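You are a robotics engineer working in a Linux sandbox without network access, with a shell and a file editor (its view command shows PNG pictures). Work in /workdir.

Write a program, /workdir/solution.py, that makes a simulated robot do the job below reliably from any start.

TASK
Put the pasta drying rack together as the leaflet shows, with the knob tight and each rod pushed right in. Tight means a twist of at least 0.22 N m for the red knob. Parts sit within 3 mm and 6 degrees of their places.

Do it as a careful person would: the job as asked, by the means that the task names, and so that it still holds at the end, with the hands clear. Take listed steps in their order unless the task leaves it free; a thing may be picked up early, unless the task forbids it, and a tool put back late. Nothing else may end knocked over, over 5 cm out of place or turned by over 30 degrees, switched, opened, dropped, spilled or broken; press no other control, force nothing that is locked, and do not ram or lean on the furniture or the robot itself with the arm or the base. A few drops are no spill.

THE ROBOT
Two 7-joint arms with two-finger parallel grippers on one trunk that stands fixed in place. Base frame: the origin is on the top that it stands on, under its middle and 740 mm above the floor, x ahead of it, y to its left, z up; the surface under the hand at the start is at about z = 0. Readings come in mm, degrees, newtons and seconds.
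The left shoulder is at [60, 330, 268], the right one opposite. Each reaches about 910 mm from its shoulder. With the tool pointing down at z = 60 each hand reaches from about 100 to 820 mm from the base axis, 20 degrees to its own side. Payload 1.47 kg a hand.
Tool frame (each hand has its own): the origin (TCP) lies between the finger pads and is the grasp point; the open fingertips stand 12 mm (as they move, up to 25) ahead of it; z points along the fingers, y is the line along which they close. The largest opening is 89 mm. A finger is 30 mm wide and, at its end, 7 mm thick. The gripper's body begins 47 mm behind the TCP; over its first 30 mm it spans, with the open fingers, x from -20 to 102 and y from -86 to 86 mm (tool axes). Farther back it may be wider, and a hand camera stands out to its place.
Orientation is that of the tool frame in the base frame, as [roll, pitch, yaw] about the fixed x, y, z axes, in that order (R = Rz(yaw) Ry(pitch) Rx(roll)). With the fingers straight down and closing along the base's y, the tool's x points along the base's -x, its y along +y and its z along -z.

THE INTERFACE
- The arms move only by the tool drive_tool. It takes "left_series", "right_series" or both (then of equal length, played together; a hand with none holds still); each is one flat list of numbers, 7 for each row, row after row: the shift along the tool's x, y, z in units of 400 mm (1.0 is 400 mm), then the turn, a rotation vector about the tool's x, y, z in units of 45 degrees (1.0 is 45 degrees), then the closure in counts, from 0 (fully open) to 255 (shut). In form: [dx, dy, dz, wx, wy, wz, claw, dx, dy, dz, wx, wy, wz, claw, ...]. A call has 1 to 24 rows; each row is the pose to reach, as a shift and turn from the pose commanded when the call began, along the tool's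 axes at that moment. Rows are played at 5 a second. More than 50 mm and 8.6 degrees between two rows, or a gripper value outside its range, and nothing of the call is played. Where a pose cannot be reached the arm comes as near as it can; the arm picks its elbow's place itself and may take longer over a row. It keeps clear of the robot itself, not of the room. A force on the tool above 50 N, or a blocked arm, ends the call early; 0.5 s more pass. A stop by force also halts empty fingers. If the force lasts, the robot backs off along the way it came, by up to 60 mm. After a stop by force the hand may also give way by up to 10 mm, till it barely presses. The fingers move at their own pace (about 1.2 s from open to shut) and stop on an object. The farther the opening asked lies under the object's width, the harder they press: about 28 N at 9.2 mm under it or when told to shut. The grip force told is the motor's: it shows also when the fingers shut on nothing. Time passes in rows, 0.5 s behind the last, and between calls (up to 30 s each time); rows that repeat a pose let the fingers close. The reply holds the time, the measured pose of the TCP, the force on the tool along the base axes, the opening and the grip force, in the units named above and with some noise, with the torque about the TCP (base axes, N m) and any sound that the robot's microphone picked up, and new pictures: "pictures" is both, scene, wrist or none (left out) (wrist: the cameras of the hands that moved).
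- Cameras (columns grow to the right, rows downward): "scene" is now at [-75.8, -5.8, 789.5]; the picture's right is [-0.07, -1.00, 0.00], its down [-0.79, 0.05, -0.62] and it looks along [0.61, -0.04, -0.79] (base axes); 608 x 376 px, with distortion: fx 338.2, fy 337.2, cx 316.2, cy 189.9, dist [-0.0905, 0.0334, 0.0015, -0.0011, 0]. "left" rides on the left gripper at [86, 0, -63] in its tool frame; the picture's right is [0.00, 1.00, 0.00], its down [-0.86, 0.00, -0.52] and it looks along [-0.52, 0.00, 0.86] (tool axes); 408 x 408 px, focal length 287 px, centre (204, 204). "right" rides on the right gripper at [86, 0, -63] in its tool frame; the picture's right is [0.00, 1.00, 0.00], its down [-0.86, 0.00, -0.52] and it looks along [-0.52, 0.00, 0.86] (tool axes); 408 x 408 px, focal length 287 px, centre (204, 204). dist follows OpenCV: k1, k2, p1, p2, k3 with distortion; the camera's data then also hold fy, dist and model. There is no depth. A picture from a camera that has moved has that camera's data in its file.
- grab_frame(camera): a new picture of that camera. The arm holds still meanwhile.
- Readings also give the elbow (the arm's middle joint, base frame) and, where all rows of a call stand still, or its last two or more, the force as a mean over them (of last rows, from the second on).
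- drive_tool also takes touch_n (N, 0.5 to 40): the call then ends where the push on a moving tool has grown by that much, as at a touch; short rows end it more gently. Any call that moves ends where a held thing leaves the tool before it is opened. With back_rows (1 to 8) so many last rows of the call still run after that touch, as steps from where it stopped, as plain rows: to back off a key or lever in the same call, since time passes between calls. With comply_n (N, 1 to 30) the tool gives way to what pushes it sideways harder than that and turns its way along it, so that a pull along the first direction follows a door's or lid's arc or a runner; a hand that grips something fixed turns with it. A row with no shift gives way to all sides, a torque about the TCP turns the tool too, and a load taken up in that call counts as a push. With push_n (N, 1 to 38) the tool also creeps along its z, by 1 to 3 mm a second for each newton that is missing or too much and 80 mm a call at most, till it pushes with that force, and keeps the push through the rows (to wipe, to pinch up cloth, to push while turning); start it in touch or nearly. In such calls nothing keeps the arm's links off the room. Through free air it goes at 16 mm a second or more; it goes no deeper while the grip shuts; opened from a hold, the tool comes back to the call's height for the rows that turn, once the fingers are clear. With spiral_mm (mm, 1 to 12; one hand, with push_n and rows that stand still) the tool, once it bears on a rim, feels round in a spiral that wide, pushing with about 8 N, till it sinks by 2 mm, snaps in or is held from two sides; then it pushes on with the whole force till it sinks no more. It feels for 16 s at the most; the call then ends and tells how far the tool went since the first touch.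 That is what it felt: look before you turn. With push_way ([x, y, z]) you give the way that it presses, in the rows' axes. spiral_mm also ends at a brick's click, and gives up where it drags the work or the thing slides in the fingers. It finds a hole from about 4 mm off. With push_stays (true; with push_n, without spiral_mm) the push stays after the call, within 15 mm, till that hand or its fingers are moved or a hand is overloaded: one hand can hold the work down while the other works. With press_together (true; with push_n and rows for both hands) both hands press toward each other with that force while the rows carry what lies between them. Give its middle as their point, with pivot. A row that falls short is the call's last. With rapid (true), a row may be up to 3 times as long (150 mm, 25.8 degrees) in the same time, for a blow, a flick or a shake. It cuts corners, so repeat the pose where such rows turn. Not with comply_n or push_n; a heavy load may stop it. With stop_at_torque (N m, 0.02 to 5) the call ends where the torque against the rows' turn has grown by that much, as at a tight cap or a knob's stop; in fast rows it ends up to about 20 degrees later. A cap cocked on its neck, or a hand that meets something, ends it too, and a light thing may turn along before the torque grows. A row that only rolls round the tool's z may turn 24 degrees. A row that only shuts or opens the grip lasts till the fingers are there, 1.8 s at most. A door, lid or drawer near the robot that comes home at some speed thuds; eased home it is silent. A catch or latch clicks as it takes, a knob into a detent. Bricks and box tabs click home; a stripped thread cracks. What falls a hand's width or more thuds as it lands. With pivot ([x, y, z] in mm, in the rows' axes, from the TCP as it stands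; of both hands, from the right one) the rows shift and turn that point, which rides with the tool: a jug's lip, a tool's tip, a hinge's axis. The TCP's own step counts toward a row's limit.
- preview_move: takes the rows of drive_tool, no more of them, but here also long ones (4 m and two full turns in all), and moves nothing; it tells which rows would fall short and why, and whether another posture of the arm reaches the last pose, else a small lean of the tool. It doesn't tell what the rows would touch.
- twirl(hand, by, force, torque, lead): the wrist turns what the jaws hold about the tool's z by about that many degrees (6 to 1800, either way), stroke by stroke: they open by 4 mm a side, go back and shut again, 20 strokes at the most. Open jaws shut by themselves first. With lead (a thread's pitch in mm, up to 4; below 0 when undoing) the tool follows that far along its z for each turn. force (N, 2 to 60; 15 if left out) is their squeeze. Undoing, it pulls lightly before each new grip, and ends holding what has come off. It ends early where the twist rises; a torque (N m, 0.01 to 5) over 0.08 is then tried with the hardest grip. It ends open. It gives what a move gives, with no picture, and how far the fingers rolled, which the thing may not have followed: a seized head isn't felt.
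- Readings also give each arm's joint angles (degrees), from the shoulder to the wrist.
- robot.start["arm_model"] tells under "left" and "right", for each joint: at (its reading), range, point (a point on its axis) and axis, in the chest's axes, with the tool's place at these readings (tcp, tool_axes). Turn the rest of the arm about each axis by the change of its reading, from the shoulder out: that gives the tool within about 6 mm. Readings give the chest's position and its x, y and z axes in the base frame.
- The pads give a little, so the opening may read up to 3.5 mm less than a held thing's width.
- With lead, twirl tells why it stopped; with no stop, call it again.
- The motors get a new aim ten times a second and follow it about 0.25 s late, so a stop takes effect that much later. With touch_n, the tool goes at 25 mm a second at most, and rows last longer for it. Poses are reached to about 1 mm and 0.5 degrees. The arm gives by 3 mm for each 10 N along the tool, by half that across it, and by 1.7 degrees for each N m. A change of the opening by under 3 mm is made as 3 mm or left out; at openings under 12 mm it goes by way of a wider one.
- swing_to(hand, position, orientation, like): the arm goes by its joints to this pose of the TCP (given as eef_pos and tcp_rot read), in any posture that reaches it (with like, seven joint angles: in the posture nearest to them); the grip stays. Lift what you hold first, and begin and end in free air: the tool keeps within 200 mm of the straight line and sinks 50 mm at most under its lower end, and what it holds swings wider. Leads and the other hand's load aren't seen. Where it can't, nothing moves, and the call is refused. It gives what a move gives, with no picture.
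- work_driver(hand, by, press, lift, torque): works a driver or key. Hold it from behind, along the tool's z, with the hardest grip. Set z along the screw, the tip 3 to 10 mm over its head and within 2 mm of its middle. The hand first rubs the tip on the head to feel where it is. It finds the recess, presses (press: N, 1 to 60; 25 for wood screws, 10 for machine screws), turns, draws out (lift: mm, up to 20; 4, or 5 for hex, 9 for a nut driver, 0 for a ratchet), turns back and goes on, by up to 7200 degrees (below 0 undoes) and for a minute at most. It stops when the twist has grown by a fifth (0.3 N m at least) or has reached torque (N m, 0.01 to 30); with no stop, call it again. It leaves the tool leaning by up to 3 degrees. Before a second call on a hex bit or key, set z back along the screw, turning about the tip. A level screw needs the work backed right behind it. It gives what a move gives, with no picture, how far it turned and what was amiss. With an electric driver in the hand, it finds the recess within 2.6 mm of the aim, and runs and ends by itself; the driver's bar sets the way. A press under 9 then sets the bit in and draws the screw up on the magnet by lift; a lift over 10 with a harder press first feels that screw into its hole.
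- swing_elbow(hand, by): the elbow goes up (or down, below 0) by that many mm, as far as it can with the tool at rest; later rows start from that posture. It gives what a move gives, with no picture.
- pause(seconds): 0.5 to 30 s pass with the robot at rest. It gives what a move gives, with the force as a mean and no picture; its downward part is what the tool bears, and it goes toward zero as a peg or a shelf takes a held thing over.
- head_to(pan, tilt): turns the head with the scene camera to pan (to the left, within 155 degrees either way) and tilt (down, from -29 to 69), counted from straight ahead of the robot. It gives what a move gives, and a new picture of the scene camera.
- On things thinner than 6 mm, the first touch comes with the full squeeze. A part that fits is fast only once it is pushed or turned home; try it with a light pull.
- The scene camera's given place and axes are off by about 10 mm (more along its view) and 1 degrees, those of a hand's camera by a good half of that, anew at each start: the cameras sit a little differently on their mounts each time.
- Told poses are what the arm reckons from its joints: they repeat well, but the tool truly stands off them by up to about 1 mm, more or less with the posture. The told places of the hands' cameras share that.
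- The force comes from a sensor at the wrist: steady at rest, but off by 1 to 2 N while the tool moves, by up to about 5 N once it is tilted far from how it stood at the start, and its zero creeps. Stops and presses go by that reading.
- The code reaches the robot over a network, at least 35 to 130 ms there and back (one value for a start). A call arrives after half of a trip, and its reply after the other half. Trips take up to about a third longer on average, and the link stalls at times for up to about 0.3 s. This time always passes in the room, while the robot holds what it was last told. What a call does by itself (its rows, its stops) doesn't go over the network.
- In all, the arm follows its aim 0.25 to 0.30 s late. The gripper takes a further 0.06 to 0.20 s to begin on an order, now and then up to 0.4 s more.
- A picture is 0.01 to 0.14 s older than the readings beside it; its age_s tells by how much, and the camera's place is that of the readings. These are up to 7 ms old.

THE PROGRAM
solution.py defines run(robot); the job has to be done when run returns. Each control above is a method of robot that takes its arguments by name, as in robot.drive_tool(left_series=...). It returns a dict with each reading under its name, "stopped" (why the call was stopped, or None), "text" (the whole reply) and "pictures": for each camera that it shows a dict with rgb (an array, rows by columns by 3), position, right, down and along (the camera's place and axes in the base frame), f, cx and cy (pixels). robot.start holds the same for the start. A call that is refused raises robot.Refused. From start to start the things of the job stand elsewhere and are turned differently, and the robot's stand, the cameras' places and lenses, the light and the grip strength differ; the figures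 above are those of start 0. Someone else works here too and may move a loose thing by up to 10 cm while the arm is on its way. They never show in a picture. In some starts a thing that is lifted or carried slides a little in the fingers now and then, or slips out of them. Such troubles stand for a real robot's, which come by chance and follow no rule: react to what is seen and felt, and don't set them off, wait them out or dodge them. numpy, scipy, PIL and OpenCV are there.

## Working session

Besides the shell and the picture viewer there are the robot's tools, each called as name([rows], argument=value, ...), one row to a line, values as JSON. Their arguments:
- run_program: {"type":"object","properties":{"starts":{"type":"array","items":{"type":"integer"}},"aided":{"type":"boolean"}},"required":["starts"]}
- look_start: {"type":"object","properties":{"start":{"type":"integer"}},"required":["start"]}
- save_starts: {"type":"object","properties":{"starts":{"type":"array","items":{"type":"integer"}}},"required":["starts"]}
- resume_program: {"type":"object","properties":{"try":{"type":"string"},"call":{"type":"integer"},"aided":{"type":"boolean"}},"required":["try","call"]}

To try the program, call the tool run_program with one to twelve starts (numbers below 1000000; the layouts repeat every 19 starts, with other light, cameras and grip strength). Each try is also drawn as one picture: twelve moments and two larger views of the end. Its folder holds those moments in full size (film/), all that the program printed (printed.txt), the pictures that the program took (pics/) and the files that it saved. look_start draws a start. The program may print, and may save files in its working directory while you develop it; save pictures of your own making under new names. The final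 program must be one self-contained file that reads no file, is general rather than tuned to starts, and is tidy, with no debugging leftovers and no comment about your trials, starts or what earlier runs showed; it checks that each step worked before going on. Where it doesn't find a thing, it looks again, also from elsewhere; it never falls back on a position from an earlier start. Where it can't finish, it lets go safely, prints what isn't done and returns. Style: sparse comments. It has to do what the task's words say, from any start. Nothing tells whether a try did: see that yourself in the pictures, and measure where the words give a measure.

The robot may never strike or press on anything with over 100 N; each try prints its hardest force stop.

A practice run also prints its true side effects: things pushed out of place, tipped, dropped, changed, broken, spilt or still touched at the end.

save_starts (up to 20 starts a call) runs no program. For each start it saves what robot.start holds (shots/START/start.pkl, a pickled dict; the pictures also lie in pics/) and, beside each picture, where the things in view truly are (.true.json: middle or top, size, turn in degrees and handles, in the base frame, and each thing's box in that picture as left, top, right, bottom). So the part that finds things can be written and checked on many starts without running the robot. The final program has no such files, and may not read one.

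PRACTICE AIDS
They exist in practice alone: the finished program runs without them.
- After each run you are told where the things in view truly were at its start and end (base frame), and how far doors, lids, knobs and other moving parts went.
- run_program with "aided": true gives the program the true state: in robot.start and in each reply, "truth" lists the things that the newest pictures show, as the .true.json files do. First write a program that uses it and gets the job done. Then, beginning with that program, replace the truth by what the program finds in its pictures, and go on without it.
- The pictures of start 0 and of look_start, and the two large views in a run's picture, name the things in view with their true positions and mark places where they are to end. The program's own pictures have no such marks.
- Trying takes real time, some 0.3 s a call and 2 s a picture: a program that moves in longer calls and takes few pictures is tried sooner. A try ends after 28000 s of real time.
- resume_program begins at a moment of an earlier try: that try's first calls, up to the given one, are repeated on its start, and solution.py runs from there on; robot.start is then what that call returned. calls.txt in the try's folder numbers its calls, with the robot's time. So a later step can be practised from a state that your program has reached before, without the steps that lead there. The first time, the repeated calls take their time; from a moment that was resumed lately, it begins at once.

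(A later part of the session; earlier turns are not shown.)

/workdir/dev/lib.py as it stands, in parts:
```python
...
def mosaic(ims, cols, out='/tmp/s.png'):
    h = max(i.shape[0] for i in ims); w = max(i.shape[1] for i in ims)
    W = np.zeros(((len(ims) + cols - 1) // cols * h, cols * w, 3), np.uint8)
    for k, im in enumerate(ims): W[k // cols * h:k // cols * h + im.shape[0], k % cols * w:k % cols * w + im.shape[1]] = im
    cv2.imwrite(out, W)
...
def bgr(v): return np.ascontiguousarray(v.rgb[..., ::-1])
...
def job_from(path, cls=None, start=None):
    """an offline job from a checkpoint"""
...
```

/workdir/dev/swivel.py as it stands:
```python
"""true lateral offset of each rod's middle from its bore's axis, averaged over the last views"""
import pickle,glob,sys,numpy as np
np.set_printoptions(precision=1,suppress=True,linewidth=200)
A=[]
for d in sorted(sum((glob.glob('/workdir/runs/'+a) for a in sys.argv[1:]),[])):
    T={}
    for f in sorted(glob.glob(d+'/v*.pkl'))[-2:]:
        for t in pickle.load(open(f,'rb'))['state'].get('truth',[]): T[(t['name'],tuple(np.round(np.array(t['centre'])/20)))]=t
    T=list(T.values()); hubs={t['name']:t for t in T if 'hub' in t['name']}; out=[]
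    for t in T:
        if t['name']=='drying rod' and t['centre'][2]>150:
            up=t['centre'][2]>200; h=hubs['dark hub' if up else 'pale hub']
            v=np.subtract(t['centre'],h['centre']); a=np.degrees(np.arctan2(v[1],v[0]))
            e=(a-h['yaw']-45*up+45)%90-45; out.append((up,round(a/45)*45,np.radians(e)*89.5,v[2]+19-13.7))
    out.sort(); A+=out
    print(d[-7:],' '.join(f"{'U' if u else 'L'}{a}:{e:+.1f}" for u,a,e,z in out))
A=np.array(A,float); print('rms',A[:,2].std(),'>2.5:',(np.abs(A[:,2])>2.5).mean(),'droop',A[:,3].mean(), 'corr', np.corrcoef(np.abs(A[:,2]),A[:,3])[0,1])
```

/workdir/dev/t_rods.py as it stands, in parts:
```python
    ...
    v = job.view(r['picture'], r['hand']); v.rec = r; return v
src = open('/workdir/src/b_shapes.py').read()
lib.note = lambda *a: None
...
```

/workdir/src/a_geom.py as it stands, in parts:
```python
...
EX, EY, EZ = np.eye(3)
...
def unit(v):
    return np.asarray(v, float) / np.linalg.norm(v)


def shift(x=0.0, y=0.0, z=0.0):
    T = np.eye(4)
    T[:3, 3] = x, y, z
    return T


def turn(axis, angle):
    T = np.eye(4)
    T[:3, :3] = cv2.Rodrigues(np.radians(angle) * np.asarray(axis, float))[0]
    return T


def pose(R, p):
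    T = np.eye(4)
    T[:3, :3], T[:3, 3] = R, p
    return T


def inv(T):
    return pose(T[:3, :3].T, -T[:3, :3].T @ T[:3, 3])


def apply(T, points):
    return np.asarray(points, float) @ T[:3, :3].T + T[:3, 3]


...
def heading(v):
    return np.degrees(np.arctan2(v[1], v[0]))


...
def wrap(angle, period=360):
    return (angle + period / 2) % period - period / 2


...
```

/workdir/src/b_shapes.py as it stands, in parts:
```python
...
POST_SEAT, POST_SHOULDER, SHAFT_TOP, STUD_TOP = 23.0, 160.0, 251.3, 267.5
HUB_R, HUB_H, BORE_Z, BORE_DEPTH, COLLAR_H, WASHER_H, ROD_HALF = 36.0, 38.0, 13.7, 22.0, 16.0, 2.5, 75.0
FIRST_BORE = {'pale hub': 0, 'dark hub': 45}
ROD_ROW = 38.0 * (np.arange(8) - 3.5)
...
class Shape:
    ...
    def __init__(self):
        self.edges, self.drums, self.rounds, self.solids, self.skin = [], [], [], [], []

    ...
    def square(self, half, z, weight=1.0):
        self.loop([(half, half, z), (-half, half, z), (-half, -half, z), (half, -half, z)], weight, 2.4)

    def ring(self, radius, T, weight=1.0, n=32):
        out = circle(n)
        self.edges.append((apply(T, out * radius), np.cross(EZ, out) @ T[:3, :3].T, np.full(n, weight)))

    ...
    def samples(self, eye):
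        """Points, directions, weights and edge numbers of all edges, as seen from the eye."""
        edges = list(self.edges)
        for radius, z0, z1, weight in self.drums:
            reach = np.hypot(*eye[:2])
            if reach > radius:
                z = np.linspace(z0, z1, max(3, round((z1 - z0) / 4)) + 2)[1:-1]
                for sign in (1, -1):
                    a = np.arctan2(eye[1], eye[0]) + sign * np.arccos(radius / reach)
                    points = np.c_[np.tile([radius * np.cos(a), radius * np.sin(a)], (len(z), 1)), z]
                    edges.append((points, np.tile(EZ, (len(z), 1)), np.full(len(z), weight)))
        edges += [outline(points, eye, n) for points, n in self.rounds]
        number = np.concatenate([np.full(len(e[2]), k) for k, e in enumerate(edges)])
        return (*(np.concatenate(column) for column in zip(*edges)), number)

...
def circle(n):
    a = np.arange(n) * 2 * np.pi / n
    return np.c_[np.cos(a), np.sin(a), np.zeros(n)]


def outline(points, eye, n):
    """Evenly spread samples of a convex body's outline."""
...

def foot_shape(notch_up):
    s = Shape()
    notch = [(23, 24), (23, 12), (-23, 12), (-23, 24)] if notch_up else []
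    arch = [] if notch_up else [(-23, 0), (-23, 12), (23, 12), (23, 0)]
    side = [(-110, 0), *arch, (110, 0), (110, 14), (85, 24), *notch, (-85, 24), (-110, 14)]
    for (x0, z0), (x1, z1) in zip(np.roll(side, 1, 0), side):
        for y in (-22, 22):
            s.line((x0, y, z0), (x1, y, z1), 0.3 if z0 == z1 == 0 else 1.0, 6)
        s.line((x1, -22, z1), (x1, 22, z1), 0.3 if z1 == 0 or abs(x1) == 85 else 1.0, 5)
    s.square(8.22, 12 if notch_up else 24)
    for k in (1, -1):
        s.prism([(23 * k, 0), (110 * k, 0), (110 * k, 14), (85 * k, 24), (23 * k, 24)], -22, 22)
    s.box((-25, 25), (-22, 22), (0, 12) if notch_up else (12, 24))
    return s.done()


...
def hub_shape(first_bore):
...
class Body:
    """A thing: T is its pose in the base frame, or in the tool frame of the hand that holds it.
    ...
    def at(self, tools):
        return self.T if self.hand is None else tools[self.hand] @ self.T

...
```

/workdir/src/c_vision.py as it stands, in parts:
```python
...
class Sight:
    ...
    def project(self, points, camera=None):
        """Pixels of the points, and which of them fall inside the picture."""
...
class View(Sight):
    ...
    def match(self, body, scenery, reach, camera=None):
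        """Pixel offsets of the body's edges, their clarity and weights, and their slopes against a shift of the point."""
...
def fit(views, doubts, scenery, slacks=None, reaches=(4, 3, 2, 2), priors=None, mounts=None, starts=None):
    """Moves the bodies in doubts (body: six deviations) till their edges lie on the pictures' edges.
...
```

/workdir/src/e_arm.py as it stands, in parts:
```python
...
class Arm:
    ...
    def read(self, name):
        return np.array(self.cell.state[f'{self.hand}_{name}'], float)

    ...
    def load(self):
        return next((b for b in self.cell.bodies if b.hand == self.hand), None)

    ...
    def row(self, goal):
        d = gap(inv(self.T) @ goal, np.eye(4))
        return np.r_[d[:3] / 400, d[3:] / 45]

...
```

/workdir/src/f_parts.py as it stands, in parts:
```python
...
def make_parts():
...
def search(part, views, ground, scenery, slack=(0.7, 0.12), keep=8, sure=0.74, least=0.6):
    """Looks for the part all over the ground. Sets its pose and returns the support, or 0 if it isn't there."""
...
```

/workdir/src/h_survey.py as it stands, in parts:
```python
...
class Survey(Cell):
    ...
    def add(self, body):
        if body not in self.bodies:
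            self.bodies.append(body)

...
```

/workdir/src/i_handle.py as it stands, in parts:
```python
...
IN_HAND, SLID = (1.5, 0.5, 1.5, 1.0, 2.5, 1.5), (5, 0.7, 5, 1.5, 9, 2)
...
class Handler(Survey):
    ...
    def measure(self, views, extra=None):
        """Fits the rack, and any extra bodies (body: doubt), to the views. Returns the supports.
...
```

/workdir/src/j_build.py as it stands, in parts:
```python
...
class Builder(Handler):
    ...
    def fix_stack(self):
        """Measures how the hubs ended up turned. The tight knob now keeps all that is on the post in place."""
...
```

```bash
cd /workdir/dev; export OMP_NUM_THREADS=1; python3 swivel.py '036_*'; python3 swivel.py '037_*'; cat swivel2.py rodtrace.py; python3 - <<'E'
import pickle,glob
f=sorted(glob.glob('/workdir/runs/037_start38/v*.pkl'))[-1]
for t in pickle.load(open(f,'rb'))['state']['truth']: print(t)
E
```

```text
start29 L-135:+1.7 L-45:-0.2 L45:+1.1 L135:+1.7 U-180:+0.3 U-90:-3.6 U0:+1.5 U90:+2.2
start30 L-135:-0.2 L-45:-2.3 L45:-0.2 L135:-0.2 U-180:+1.0 U-90:-2.0 U0:+1.0 U90:-1.0
start31 L-135:+2.1 L-45:-0.7 L45:+1.4 L135:+0.0 U-90:+0.6 U0:+0.6 U90:+0.6 U180:+0.6
start33 L-135:-0.2 L-45:+3.3 L45:-1.6 L135:+0.4 U-90:+1.7 U0:+1.7 U90:-1.3 U180:+1.7
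start34 L-135:-2.8 L-45:+0.1 L45:+0.8 L135:+2.2 U-180:+2.7 U-90:-2.3 U0:-3.2 U90:-1.2
start35 L-135:+0.7 L-45:-1.4 L45:-1.4 L135:-0.7 U-180:+1.0 U-90:+1.0 U0:-2.0 U90:-2.0
start36 L-135:+0.1 L-45:+2.9 L45:+0.1 L135:-2.1 U-180:+1.1 U-90:-0.9 U0:+1.2 U90:+1.2
start37 L-135:-2.7 L-45:-2.9 L45:-1.3 L135:-2.7 U-90:-3.1 U0:-2.2 U90:+1.8 U180:-2.2
rms 1.713222458830474 >2.5: 0.15625 droop -3.3874999999999993 corr -0.1965071579422615
start38 L-135:+1.6 L-45:+3.7 L45:+2.3 L135:+0.2 U-90:+0.0 U0:-1.0 U90:-3.0 U180:-3.0
start39 L-135:+1.0 L-45:-2.4 L45:-1.0 L135:-1.8 U-180:-0.9 U-90:+0.1 U0:-2.9 U90:-1.9
start40 L-135:+2.7 L-45:+0.6 L45:+2.7 L135:+3.5 U-90:-0.8 U0:-0.7 U90:-1.7 U180:-0.8
start41 
start42 L-135:+1.2 L-45:+1.3 L45:+1.3 L135:+2.6 U-180:-0.6 U-90:-3.6 U0:+0.4 U90:+0.4
start43 L-135:+1.6 L-45:-1.2 L45:+1.0 L135:-1.8 U-180:+2.3 U-90:-0.7 U90:-1.7
start44 L-135:+3.0 L-45:+2.3 L45:+1.6 L135:+1.6 U-90:+0.6 U90:-2.5 U180:-0.4
start45 L-135:-1.6 L-45:+1.2 L45:-0.2 L135:-1.0 U-90:-0.3 U0:-1.3 U180:-1.3
start46 L-135:+0.2 L-45:-0.6 L45:+0.2 L135:-1.2 U-90:-0.8 U0:-1.9 U180:+0.1
rms 1.722729220583179 >2.5: 0.16666666666666666 droop -3.1999999999999984 corr -0.06615488190285056
"""lateral offset of each rod in hand (bottomed), after release, and at the end; against the tool's roll and the hub's yaw error"""
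from lib import *
import re
rows=[]
def rec(d,n): return pickle.load(open(f'{d}/v{n:03d}.pkl','rb'))
def lat(d,ns,out,up):
    T=[t for n in ns for t in rec(d,n)['state'].get('truth',[])]
    h=[t for t in T if t['name']==('dark hub' if up else 'pale hub')]
    if not h: return np.nan,np.nan,np.nan
    h=h[-1]; want=np.array(h['centre'])+89.5*out-6*EZ
    c=[t for t in T if t['name']=='drying rod' and np.linalg.norm(t['centre']-want)<15]
    if not c: return np.nan,np.nan,h['yaw']
    v=np.subtract(c[-1]['centre'],h['centre'])
    return np.radians(wrap(heading(v)-h['yaw']-45*up,90))*89.5, v[2]+19, h['yaw']
for d in sorted(glob.glob('/workdir/runs/'+sys.argv[1])):
    N=len(glob.glob(d+'/v*.pkl'))
    for l in open(d+'/notes.txt'):
        m=re.match(r'\[\d+ v(\d+)\]  rod 0',l)
        if not m: continue
        n=int(m[1]); r=rec(d,n-4); s=r['state']; hand=r['hand']
        tool=pose(Rotation.from_euler('xyz',s[hand+'_tcp_rot'],degrees=True).as_matrix(),s[hand+'_eef_pos'])
        rod=tool@[T for nm,T,h in r['bodies'] if h==hand][0]; up=rod[2,3]>200; out=unit(rod[:3,2]*[1,1,0]); side=np.cross(EZ,out)
        hub=[T for nm,T,h in r['bodies'] if nm==('dark hub' if up else 'pale hub')][0]
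        a,za,yaw=lat(d,(n-4,n-3),out,up); b,zb,_=lat(d,(n-2,n-1),out,up); c,zc,_=lat(d,(N-2,N-1),out,up)
        rows.append((up,tool[:3,2]@side,np.radians(wrap(heading(hub[:3,0])-yaw,90))*89.5,a,b,c,za,zb,zc))
R=np.array(rows,float); R=R[~np.isnan(R).any(1)]
print(len(R),'cols: up, roll, yaw err(mm), held, released, end, z held, z rel, z end'); print('mean',R.mean(0)); print('std',R.std(0))
print(np.corrcoef(np.c_[R[:,1:6],R[:,4]-R[:,3],R[:,5]-R[:,4]].T))
print('release change rms',(R[:,4]-R[:,3]).std(),'later change rms',(R[:,5]-R[:,4]).std())
for lo,hi in ((-1,-.7),(-.7,-.3),(-.3,.3),(.3,.7),(.7,1)):
    k=(R[:,1]>=lo)&(R[:,1]<hi); print(lo,hi,k.sum(),'held',R[k,3].mean().round(2),'change',(R[k,4]-R[k,3]).mean().round(2),(R[k,4]-R[k,3]).std().round(2))
"""how far each mounted rod truly stands from the axis, view by view"""
import pickle,glob,sys,numpy as np
d=glob.glob('/workdir/runs/'+sys.argv[1])[0]; last=None; axis=None
for f in sorted(glob.glob(d+'/v*.pkl')):
    r=pickle.load(open(f,'rb')); T=r['state'].get('truth',[])
    hubs={t['name']:t for t in T if 'hub' in t['name']}
    out=[]
    for t in T:
        if t['name']=='drying rod' and t['centre'][2]>150:
            h=hubs.get('pale hub' if t['centre'][2]<200 else 'dark hub')
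            if h:
                v=np.subtract(t['centre'],h['centre'])[:2]
                if np.linalg.norm(v)<112: out.append((t['centre'][2]>200,round(np.degrees(np.arctan2(v[1],v[0]))/45)*45,round(np.linalg.norm(v)),t['tilt']))
    s=' '.join(f"{'U' if a else 'L'}{b}:{c}" for a,b,c,e in sorted(out))
    p=hubs.get('dark hub')
    if s and s!=last: print(f[-7:-4],r['state']['t'],p and (p['centre'],p['tilt'],p['yaw']),s); last=s
{'name': 'notched foot', 'centre': [483.0, 35.0, 12.0], 'size': [220.0, 44.0, 24.0], 'yaw': -47.0, 'tilt': 0, 'foot_top_z': [0.0, 24.0]}
{'name': 'arched foot', 'centre': [483.0, 35.0, 12.0], 'size': [220.0, 44.0, 24.0], 'yaw': -137.0, 'tilt': 0, 'foot_top_z': [0.0, 24.0]}
{'name': 'rack post', 'centre': [483.0, 35.0, 135.0], 'size': [32.0, 32.0, 267.0], 'yaw': 43.0, 'tilt': 0, 'foot_top_z': [1.0, 268.0]}
{'name': 'pale hub', 'centre': [483.0, 35.0, 180.0], 'size': [72.0, 72.0, 38.0], 'yaw': -136.0, 'tilt': 0, 'foot_top_z': [161.0, 199.0]}
{'name': 'drying rod', 'centre': [546.0, 99.0, 172.0], 'size': [10.0, 10.0, 150.0], 'yaw': -52.0, 'tilt': 92, 'foot_top_z': [163.0, 181.0]}
{'name': 'drying rod', 'centre': [419.0, -29.0, 171.0], 'size': [10.0, 10.0, 150.0], 'yaw': -42.0, 'tilt': 92, 'foot_top_z': [161.0, 182.0]}
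{'name': 'drying rod', 'centre': [420.0, 100.0, 172.0], 'size': [10.0, 10.0, 150.0], 'yaw': -134.0, 'tilt': 88, 'foot_top_z': [162.0, 182.0]}
{'name': 'drying rod', 'centre': [548.0, -27.0, 172.0], 'size': [10.0, 10.0, 150.0], 'yaw': -134.0, 'tilt': 92, 'foot_top_z': [163.0, 181.0]}
{'name': 'red collar', 'centre': [483.0, 35.0, 207.0], 'size': [34.0, 34.0, 16.0], 'yaw': 44.0, 'tilt': 0, 'foot_top_z': [199.0, 215.0]}
{'name': 'dark hub', 'centre': [483.0, 35.0, 234.0], 'size': [72.0, 72.0, 38.0], 'yaw': 135.0, 'tilt': 0, 'foot_top_z': [215.0, 253.0]}
{'name': 'drying rod', 'centre': [486.0, 125.0, 225.0], 'size': [10.0, 10.0, 150.0], 'yaw': -175.0, 'tilt': 88, 'foot_top_z': [216.0, 234.0]}
{'name': 'drying rod', 'centre': [483.0, -55.0, 225.0], 'size': [10.0, 10.0, 150.0], 'yaw': 2.0, 'tilt': 92, 'foot_top_z': [215.0, 235.0]}
{'name': 'drying rod', 'centre': [393.0, 38.0, 225.0], 'size': [10.0, 10.0, 150.0], 'yaw': -90.0, 'tilt': 88, 'foot_top_z': [215.0, 235.0]}
{'name': 'drying rod', 'centre': [573.0, 34.0, 225.0], 'size': [10.0, 10.0, 150.0], 'yaw': -92.0, 'tilt': 88, 'foot_top_z': [216.0, 234.0]}
{'name': 'brass washer', 'centre': [483.0, 35.0, 254.0], 'size': [34.0, 32.0, 2.0], 'yaw': 103.0, 'tilt': 0, 'foot_top_z': [253.0, 255.0]}
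{'name': 'red knob', 'centre': [483.0, 35.0, 271.0], 'size': [34.0, 34.0, 32.0], 'yaw': 113.0, 'tilt': 0, 'foot_top_z': [255.0, 287.0]}
```

```bash
cd /workdir/dev; export OMP_NUM_THREADS=1; python3 swivel2.py '036_*'; python3 swivel2.py '037_*'
```

```text
64 cols: up, roll, yaw err(mm), held, released, end, z held, z rel, z end
mean [ 0.5   0.12  0.41  0.25  0.16 -0.14 13.33 10.58 10.31]
std [0.5  0.53 1.27 1.12 1.45 1.71 0.47 0.58 0.5 ]
[[ 1.    0.02  0.08  0.31 -0.08  0.32 -0.42]
 [ 0.02  1.    0.87  0.62  0.61 -0.07  0.1 ]
 [ 0.08  0.87  1.    0.64  0.59 -0.17  0.06]
 [ 0.31  0.62  0.64  1.    0.62  0.65 -0.28]
 [-0.08  0.61  0.59  0.62  1.    0.21  0.58]
 [ 0.32 -0.07 -0.17  0.65  0.21  1.   -0.41]
 [-0.42  0.1   0.06 -0.28  0.58 -0.41  1.  ]]
release change rms 1.1302165184891027 later change rms 1.3958351270786415
-1 -0.7 6 held -0.08 change -0.97 1.53
-0.7 -0.3 11 held -0.03 change -0.64 0.68
-0.3 0.3 17 held 0.57 change -0.07 0.59
0.3 0.7 20 held 0.2 change 0.48 0.9
0.7 1 10 held 0.27 change -0.11 1.61
60 cols: up, roll, yaw err(mm), held, released, end, z held, z rel, z end
mean [ 0.47  0.13  0.17  0.17 -0.12 -0.06 13.27 10.57 10.5 ]
std [0.5  0.55 1.43 1.32 1.55 1.72 0.57 0.72 0.53]
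[[ 1.   -0.05 -0.2  -0.12 -0.08  0.08  0.05]
 [-0.05  1.    0.89  0.78  0.7   0.03 -0.  ]
 [-0.2   0.89  1.    0.8   0.65 -0.09 -0.13]
 [-0.12  0.78  0.8   1.    0.84  0.52 -0.1 ]
 [-0.08  0.7   0.65  0.84  1.    0.48  0.45]
 [ 0.08  0.03 -0.09  0.52  0.48  1.    0.01]
 [ 0.05 -0.   -0.13 -0.1   0.45  0.01  1.  ]]
release change rms 0.9322318195134178 later change rms 0.9362527256666484
-1 -0.7 6 held 0.97 change -0.18 0.98
-0.7 -0.3 10 held 0.86 change -0.53 0.61
-0.3 0.3 16 held -0.43 change -0.4 0.58
0.3 0.7 16 held 0.03 change -0.13 1.25
0.7 1 12 held 0.19 change -0.22 0.95
```

```bash
cd /workdir/dev; export OMP_NUM_THREADS=1; cat > t_bore.py <<'E'
from lib import *
ims=[]
for run,nums in (('037_start38',range(90,125)),('036_start30',range(90,120))):
    c,vs=load('/workdir/runs/'+run,nums); cand=[]
    for v in vs:
        B={n:T for n,T,h in v.rec['bodies']}
        for hub,first in FIRST_BORE.items():
            for k in range(4):
                M=B[hub]@turn(EZ,first+90*k)@shift(HUB_R,0,13)
                ray=v.camera[:3,3]-M[:3,3]; d=np.linalg.norm(ray); cos=ray@M[:3,0]/d
                uv,ins=v.project(M[:3,3])
                if ins and cos>0.45 and d<200 and (uv>30).all() and (uv<378).all(): cand.append((d,v,uv,np.degrees(np.arccos(cos)),hub))
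    cand.sort(key=lambda c:c[0])
    for d,v,uv,a,hub in cand[:12]:
        x,y=uv.round().astype(int); im=cv2.resize(bgr(v)[y-20:y+21,x-20:x+21],None,fx=5,fy=5,interpolation=cv2.INTER_CUBIC)
        cv2.putText(im,f'{v.number} {hub[:4]} {d:.0f} {a:.0f}',(3,14),0,0.5,(0,255,0)); ims.append(im)
mosaic(ims,6)
E
python3 t_bore.py
```

```text
(no output)
```

View /tmp/s.png

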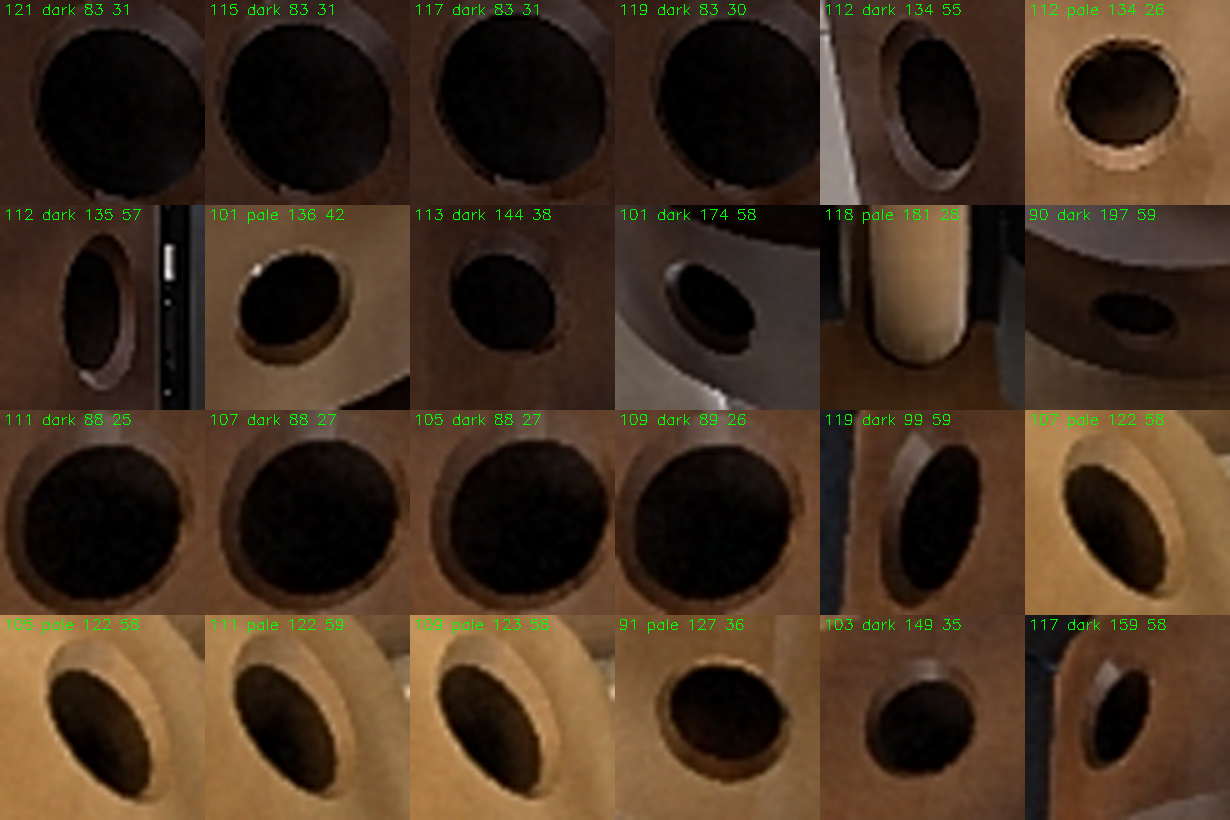

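```bash
cd /workdir; python3 - <<'E'
def sub(p,a,b):
    s=open(p).read(); assert s.count(a)==1,(p,a,s.count(a)); open(p,'w').write(s.replace(a,b))
p='src/b_shapes.py'
sub(p,"self.edges, self.drums, self.rounds, self.solids, self.skin = [], [], [], [], []","self.edges, self.drums, self.rounds, self.mouths, self.solids, self.skin = [], [], [], [], [], []")
sub(p,"""        edges += [outline(points, eye, n) for points, n in self.rounds]
""","""        edges += [outline(points, eye, n) for points, n in self.rounds]
        edges += [sunk_ring(T, eye) for T in self.mouths]
""")
sub(p,'''def foot_shape(notch_up):''','''def sunk_ring(T, eye):
    """Samples of a bore's rim under its chamfer, moved along the lines of sight to the surface."""
    rim, eye = circle(20) * BORE_R - CHAMFER * EZ, apply(inv(T), eye)
    rim += (eye - rim) * CHAMFER / max(eye[2] + CHAMFER, 0.1)
    seen = np.linalg.norm(rim, axis=1) < BORE_R + CHAMFER
    return apply(T, rim[seen]), np.cross(EZ, circle(20)[seen]) @ T[:3, :3].T, np.ones(seen.sum())


def foot_shape(notch_up):''')
sub(p,"""    for k in range(4):
        s.ring(5.15, turn(EZ, first_bore + 90 * k) @ shift(HUB_R - 0.2, 0, BORE_Z) @ turn(EY, 90), 1.0, 16)
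""","""    s.mouths = [turn(EZ, first_bore + 90 * k) @ shift(HUB_R, 0, BORE_Z) @ turn(EY, 90) for k in range(4)]
""")
sub(p,"""HUB_R, HUB_H, BORE_Z, BORE_DEPTH, COLLAR_H, WASHER_H, ROD_HALF = 36.0, 38.0, 13.7, 22.0, 16.0, 2.5, 75.0
""","""HUB_R, HUB_H, COLLAR_H, WASHER_H, ROD_HALF = 36.0, 38.0, 16.0, 2.5, 75.0
BORE_R, BORE_Z, BORE_DEPTH, CHAMFER = 5.2, 13.0, 22.0, 1.5
""")
E
cd dev; export OMP_NUM_THREADS=1; cat > t_bore2.py <<'E'
from lib import *
import lib
data=[]
for run in ('037_start38','036_start30','036_start33','036_start35','037_start42','036_start36'):
    c,vs=load('/workdir/runs/'+run,range(84,150,1))
    for v in vs[::1]:
        B={n:(T,h) for n,T,h in v.rec['bodies']}
        if v.hand is None: continue
        for hub,first in FIRST_BORE.items():
            if hub not in B or B[hub][0][2,3]<150: continue
            H=B[hub][0]; d=np.linalg.norm(v.camera[:3,3]-apply(H,(0,0,13)))
            if d<200 and v.project(apply(H,(0,0,13)))[1]: data.append((run,v,hub,B))
rng=np.random.default_rng(0); print(len(data)); data=[data[k] for k in rng.permutation(len(data))[:70]]
parts={p.name:p for p in make_parts()}
def ev(R,Z,C):
    lib.BORE_R,lib.BORE_Z,lib.CHAMFER=R,Z,C; S={h:hub_shape(f) for h,f in FIRST_BORE.items()}; M={}
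    for h in S:
        M[h]=hub_shape(FIRST_BORE[h]); M[h].edges=[]; M[h].drums=[]
    tot=n=0
    for run,v,hub,B in data:
        sc=[]
        for nm,(T,h) in B.items():
            if nm in parts and nm!=hub: b=Body(nm,parts[nm].shape,T); b.hand=h; sc.append(b)
        b=Body(hub,S[hub],B[hub][0]); fit([v],{b:(1.5,1.5,1.5,.4,.4,3)},sc,None,(4,3,2,2))
        b.shape=M[hub]; m=v.match(b,sc,3)
        if m: 
            w=m[2]*m[3]; tot+=(w*np.minimum(m[1]**2,1.0)).sum(); n+=w.sum()
    return np.sqrt(tot/n),n
for p in eval(sys.argv[1]): print(p,np.round(ev(*p),3),flush=True)
E
time python3 t_bore2.py "[(5.15,13.7,0.2),(5.2,13,1.0),(5.2,13,1.5),(5.2,13,2.0),(5.2,13,2.5),(5.1,13,1.5),(5.3,13,1.5),(5.2,13.3,1.5),(5.2,12.7,1.5)]"
```

```text
274
(5.15, 13.7, 0.2) [   0.7  1269.51]
(5.2, 13, 1.0) [   0.67 1194.4 ]
(5.2, 13, 1.5) [   0.51 1144.61]
(5.2, 13, 2.0) [   0.68 1051.77]
(5.2, 13, 2.5) [  0.83 939.24]
(5.1, 13, 1.5) [   0.42 1141.36]
(5.3, 13, 1.5) [   0.61 1148.59]
(5.2, 13.3, 1.5) [   0.62 1146.78]
(5.2, 12.7, 1.5) [   0.52 1142.35]
numpy/_core/fromnumeric.py:3860: RuntimeWarning: Mean of empty slice.
  return _methods._mean(a, axis=axis, dtype=dtype,
numpy/_core/_methods.py:144: RuntimeWarning: invalid value encountered in scalar divide
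  ret = ret.dtype.type(ret / rcount)

real	0m39.613s
user	0m35.754s
sys	0m2.535s
```

```bash
cd /workdir/dev; export OMP_NUM_THREADS=1; python3 t_bore2.py "[(5.0,13,1.5),(4.9,13,1.5),(4.8,13,1.5),(5.0,13,1.35),(5.0,13,1.65),(5.0,12.85,1.5),(5.0,12.85,1.35),(5.0,12.85,1.65),(5.0,13.15,1.35)]" 2>&1 | grep -v Warn
```

```text
274
(5.0, 13, 1.5) [   0.41 1144.6 ]
(4.9, 13, 1.5) [   0.5  1133.52]
(4.8, 13, 1.5) [   0.6  1120.93]
(5.0, 13, 1.35) [   0.4  1154.83]
(5.0, 13, 1.65) [   0.46 1114.48]
(5.0, 12.85, 1.5) [   0.39 1133.95]
(5.0, 12.85, 1.35) [   0.39 1149.04]
(5.0, 12.85, 1.65) [   0.42 1115.32]
(5.0, 13.15, 1.35) [   0.44 1156.61]
```

```bash
cd /workdir; sed -i 's/BORE_R, BORE_Z, BORE_DEPTH, CHAMFER = 5.2, 13.0, 22.0, 1.5/BORE_R, BORE_Z, BORE_DEPTH, CHAMFER = 5.05, 13.0, 22.0, 1.4/' src/b_shapes.py; cd dev; export OMP_NUM_THREADS=1; cat > t_yaw.py <<'E'
"""replays fix_stack and the measurements before each rod is let go; hub yaw against the truth"""
from lib import *
import lib, re
lib.note=lambda *a:None
exec(os.environ.get('X',''),vars(lib))
E=[]
def yaw_err(job,vs,hub):
    t=[t for v in vs for t in v.rec['state'].get('truth',[]) if t['name']==hub]
    return wrap(heading(job.parts[hub].T[:3,0])-t[-1]['yaw'],90) if t else np.nan
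for d in sorted(sum((glob.glob('/workdir/runs/'+a) for a in sys.argv[1:]),[])):
    L=open(d+'/notes.txt').read(); m=re.search(r'v(\d+)\] == 10 ',L)
    if not m: continue
    job=job_from(d+'/cp_10.pkl'); n=int(m[1]); _,vs=load(d,(n,n+1),job)
    job.view_rack=lambda: vs
    job.fix_stack(); row=[yaw_err(job,vs,h) for h in FIRST_BORE]
    for m in re.finditer(r'v(\d+)\]  rod 0',L):
        n=int(m[1])
        for ns in ((n-6,n-5),(n-4,n-3)):
            _,vs=load(d,ns,job); held=None
            for nm,T,h in vs[0].rec['bodies']:
                if nm.startswith('rod'):
                    r=job.parts[nm]; r.T,r.hand=T,h; job.add(r); held=r if h else held
            try: job.measure(vs,{held:IN_HAND})
            except Failed: pass
        row.append(yaw_err(job,vs,'dark hub' if held.at(vs[0].tools)[2,3]>200 else 'pale hub'))
    print(d[-7:],np.round(row,1),flush=True); E.append(row)
print('fix',np.sqrt(np.nanmean(np.square([r[:2] for r in E]))),'rods',np.sqrt(np.nanmean(np.square(sum((r[2:] for r in E),[])))))
E
(X="BORE_R,BORE_Z,CHAMFER=5.15,13.7,0.2" python3 t_yaw.py '036_*' > /tmp/old.txt 2>&1 &) ; time python3 t_yaw.py '036_*' 2>&1 | tail -10; sleep 8; cat /tmp/old.txt
```

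```text
start29 [ 0.9 -0.4 -0.3 -0.2  0.2  1.3  0.7 -0.4 -0.9 -1.1]
start30 [ 0.4  0.4 -0.2 -0.4 -0.4  0.   0.1 -1.1 -0.4 -0.6]
start31 [ 0.1  0.8  0.4  0.5 -0.3 -0.3  0.4  0.3 -1.1 -0.5]
start33 [ 0.8 -0.1  0.6  0.4  1.4  1.5 -0.2 -0.8 -0.1  0.3]
start34 [ 0.6 -0.1  0.2  0.3  0.7 -0.  -0.4 -0.7 -0.2 -0.7]
start35 [ 0.2  0.2 -0.5 -0.6  1.4  0.2  0.  -0.1  1.6  0.2]
start36 [ 0.3  0.5  0.3  0.4  0.6  1.2 -0.3 -0.6 -0.1 -0.8]
start37 [ 0.3  0.2 -0.1 -0.1 -0.5 -0.   0.  -0.3  0.1  0. ]
fix 0.462262696803091 rods 0.622439717968881
start29 [ 0.4  0.8 -0.6  0.6  0.3  0.8  1.6  0.4  0.5 -1.7]
start30 [ 0.5  0.1 -1.3 -0.3 -1.   1.1 -0.8 -2.5  1.  -1.5]
start31 [-0.1 -0.8  0.3  1.2 -0.3 -0.6 -0.6 -0.4 -2.2 -1.7]
start33 [-0.   0.4 -1.   0.4 -0.7  1.6 -0.6 -1.   0.5 -0.2]
start34 [-0.1  0.4 -1.5  0.7 -0.9  0.7  0.4 -1.5 -0.1 -0.8]
start35 [ 0.2  0.6 -0.6  0.6  1.5 -0.7 -1.1 -1.3  1.2 -0.7]
start36 [ 0.3  0.3  1.9  2.9  0.5  2.4  0.1 -0.7  0.1 -0.6]
start37 [ 0.3  0.2  1.1  0.2 -1.3 -1.3 -1.9 -2.   0.5  1.4]
fix 0.41792761794781175 rods 1.1560926693374436
real	4m26.177s
user	4m11.463s
sys	0m6.204s
```

```bash
cd /workdir/dev; export OMP_NUM_THREADS=1; cat > depth.py <<'E'
"""true radial place, height and lateral offset of each rod: held at the bottom, released, at the end"""
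from lib import *
import re
def rec(d,n): return pickle.load(open(f'{d}/v{n:03d}.pkl','rb'))
def lat(d,ns,out,up):
    T=[t for n in ns for t in rec(d,n)['state'].get('truth',[])]
    h=[t for t in T if t['name']==('dark hub' if up else 'pale hub')]
    if not h: return [np.nan]*4
    h=h[-1]; want=np.array(h['centre'])+89.5*out-6*EZ
    c=[t for t in T if t['name']=='drying rod' and np.linalg.norm(t['centre']-want)<15]
    if not c: return [np.nan]*4
    v=np.subtract(c[-1]['centre'],h['centre']); a=np.radians(wrap(heading(v)-h['yaw']-45*up,90)); r=np.hypot(*v[:2])
    return [r*np.cos(a), r*np.sin(a), v[2]+19, abs(c[-1]['tilt']-90)]
rows=[]
for d in sorted(sum((glob.glob('/workdir/runs/'+a) for a in sys.argv[1:]),[])):
    N=len(glob.glob(d+'/v*.pkl'))
    for m in re.finditer(r'v(\d+)\]  rod 0',open(d+'/notes.txt').read()):
        n=int(m[1]); r=rec(d,n-4); s=r['state']; hand=r['hand']
        tool=pose(Rotation.from_euler('xyz',s[hand+'_tcp_rot'],degrees=True).as_matrix(),s[hand+'_eef_pos'])
        rod=tool@[T for nm,T,h in r['bodies'] if h==hand][0]; up=rod[2,3]>200; out=unit(rod[:3,2]*[1,1,0])
        rows.append([lat(d,ns,out,up) for ns in ((n-4,n-3),(n-2,n-1),(N-2,N-1))])
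R=np.array(rows,float); print(len(R),'rows: held, released, end; cols: radial lateral z tilt'); print(np.nanmean(R,0)); print(np.nanstd(R,0))
E=R[:,2]; E=E[~np.isnan(E).any(1)]
for lo,hi in ((0,.7),(.7,1.5),(1.5,2.3),(2.3,5)):
    k=(np.abs(E[:,1])>=lo)&(np.abs(E[:,1])<hi); print(lo,hi,k.sum(),E[k].mean(0)[[0,2,3]])
E
python3 depth.py '036_*'; python3 depth.py '037_*'
```

```text
64 rows: held, released, end; cols: radial lateral z tilt
[[89.64  0.25 13.33  0.2 ]
 [89.93  0.16 10.58  1.88]
 [89.88 -0.14 10.31  1.97]]
[[0.45 1.12 0.47 0.4 ]
 [0.53 1.46 0.58 0.33]
 [0.57 1.72 0.5  0.17]]
0 0.7 15 [89.93 10.47  2.  ]
0.7 1.5 21 [89.79 10.29  1.95]
1.5 2.3 18 [89.83 10.22  1.94]
2.3 5 10 [90.09 10.3   2.  ]
60 rows: held, released, end; cols: radial lateral z tilt
[[89.62  0.17 13.27  0.28]
 [89.85 -0.12 10.57  2.02]
 [89.82 -0.06 10.5   1.98]]
[[0.44 1.33 0.57 0.45]
 [0.52 1.55 0.72 0.43]
 [0.56 1.73 0.53 0.13]]
0 0.7 16 [89.79 10.62  1.94]
0.7 1.5 18 [89.89 10.39  2.  ]
1.5 2.3 13 [89.73 10.54  2.  ]
2.3 5 13 [89.84 10.46  2.  ]
```

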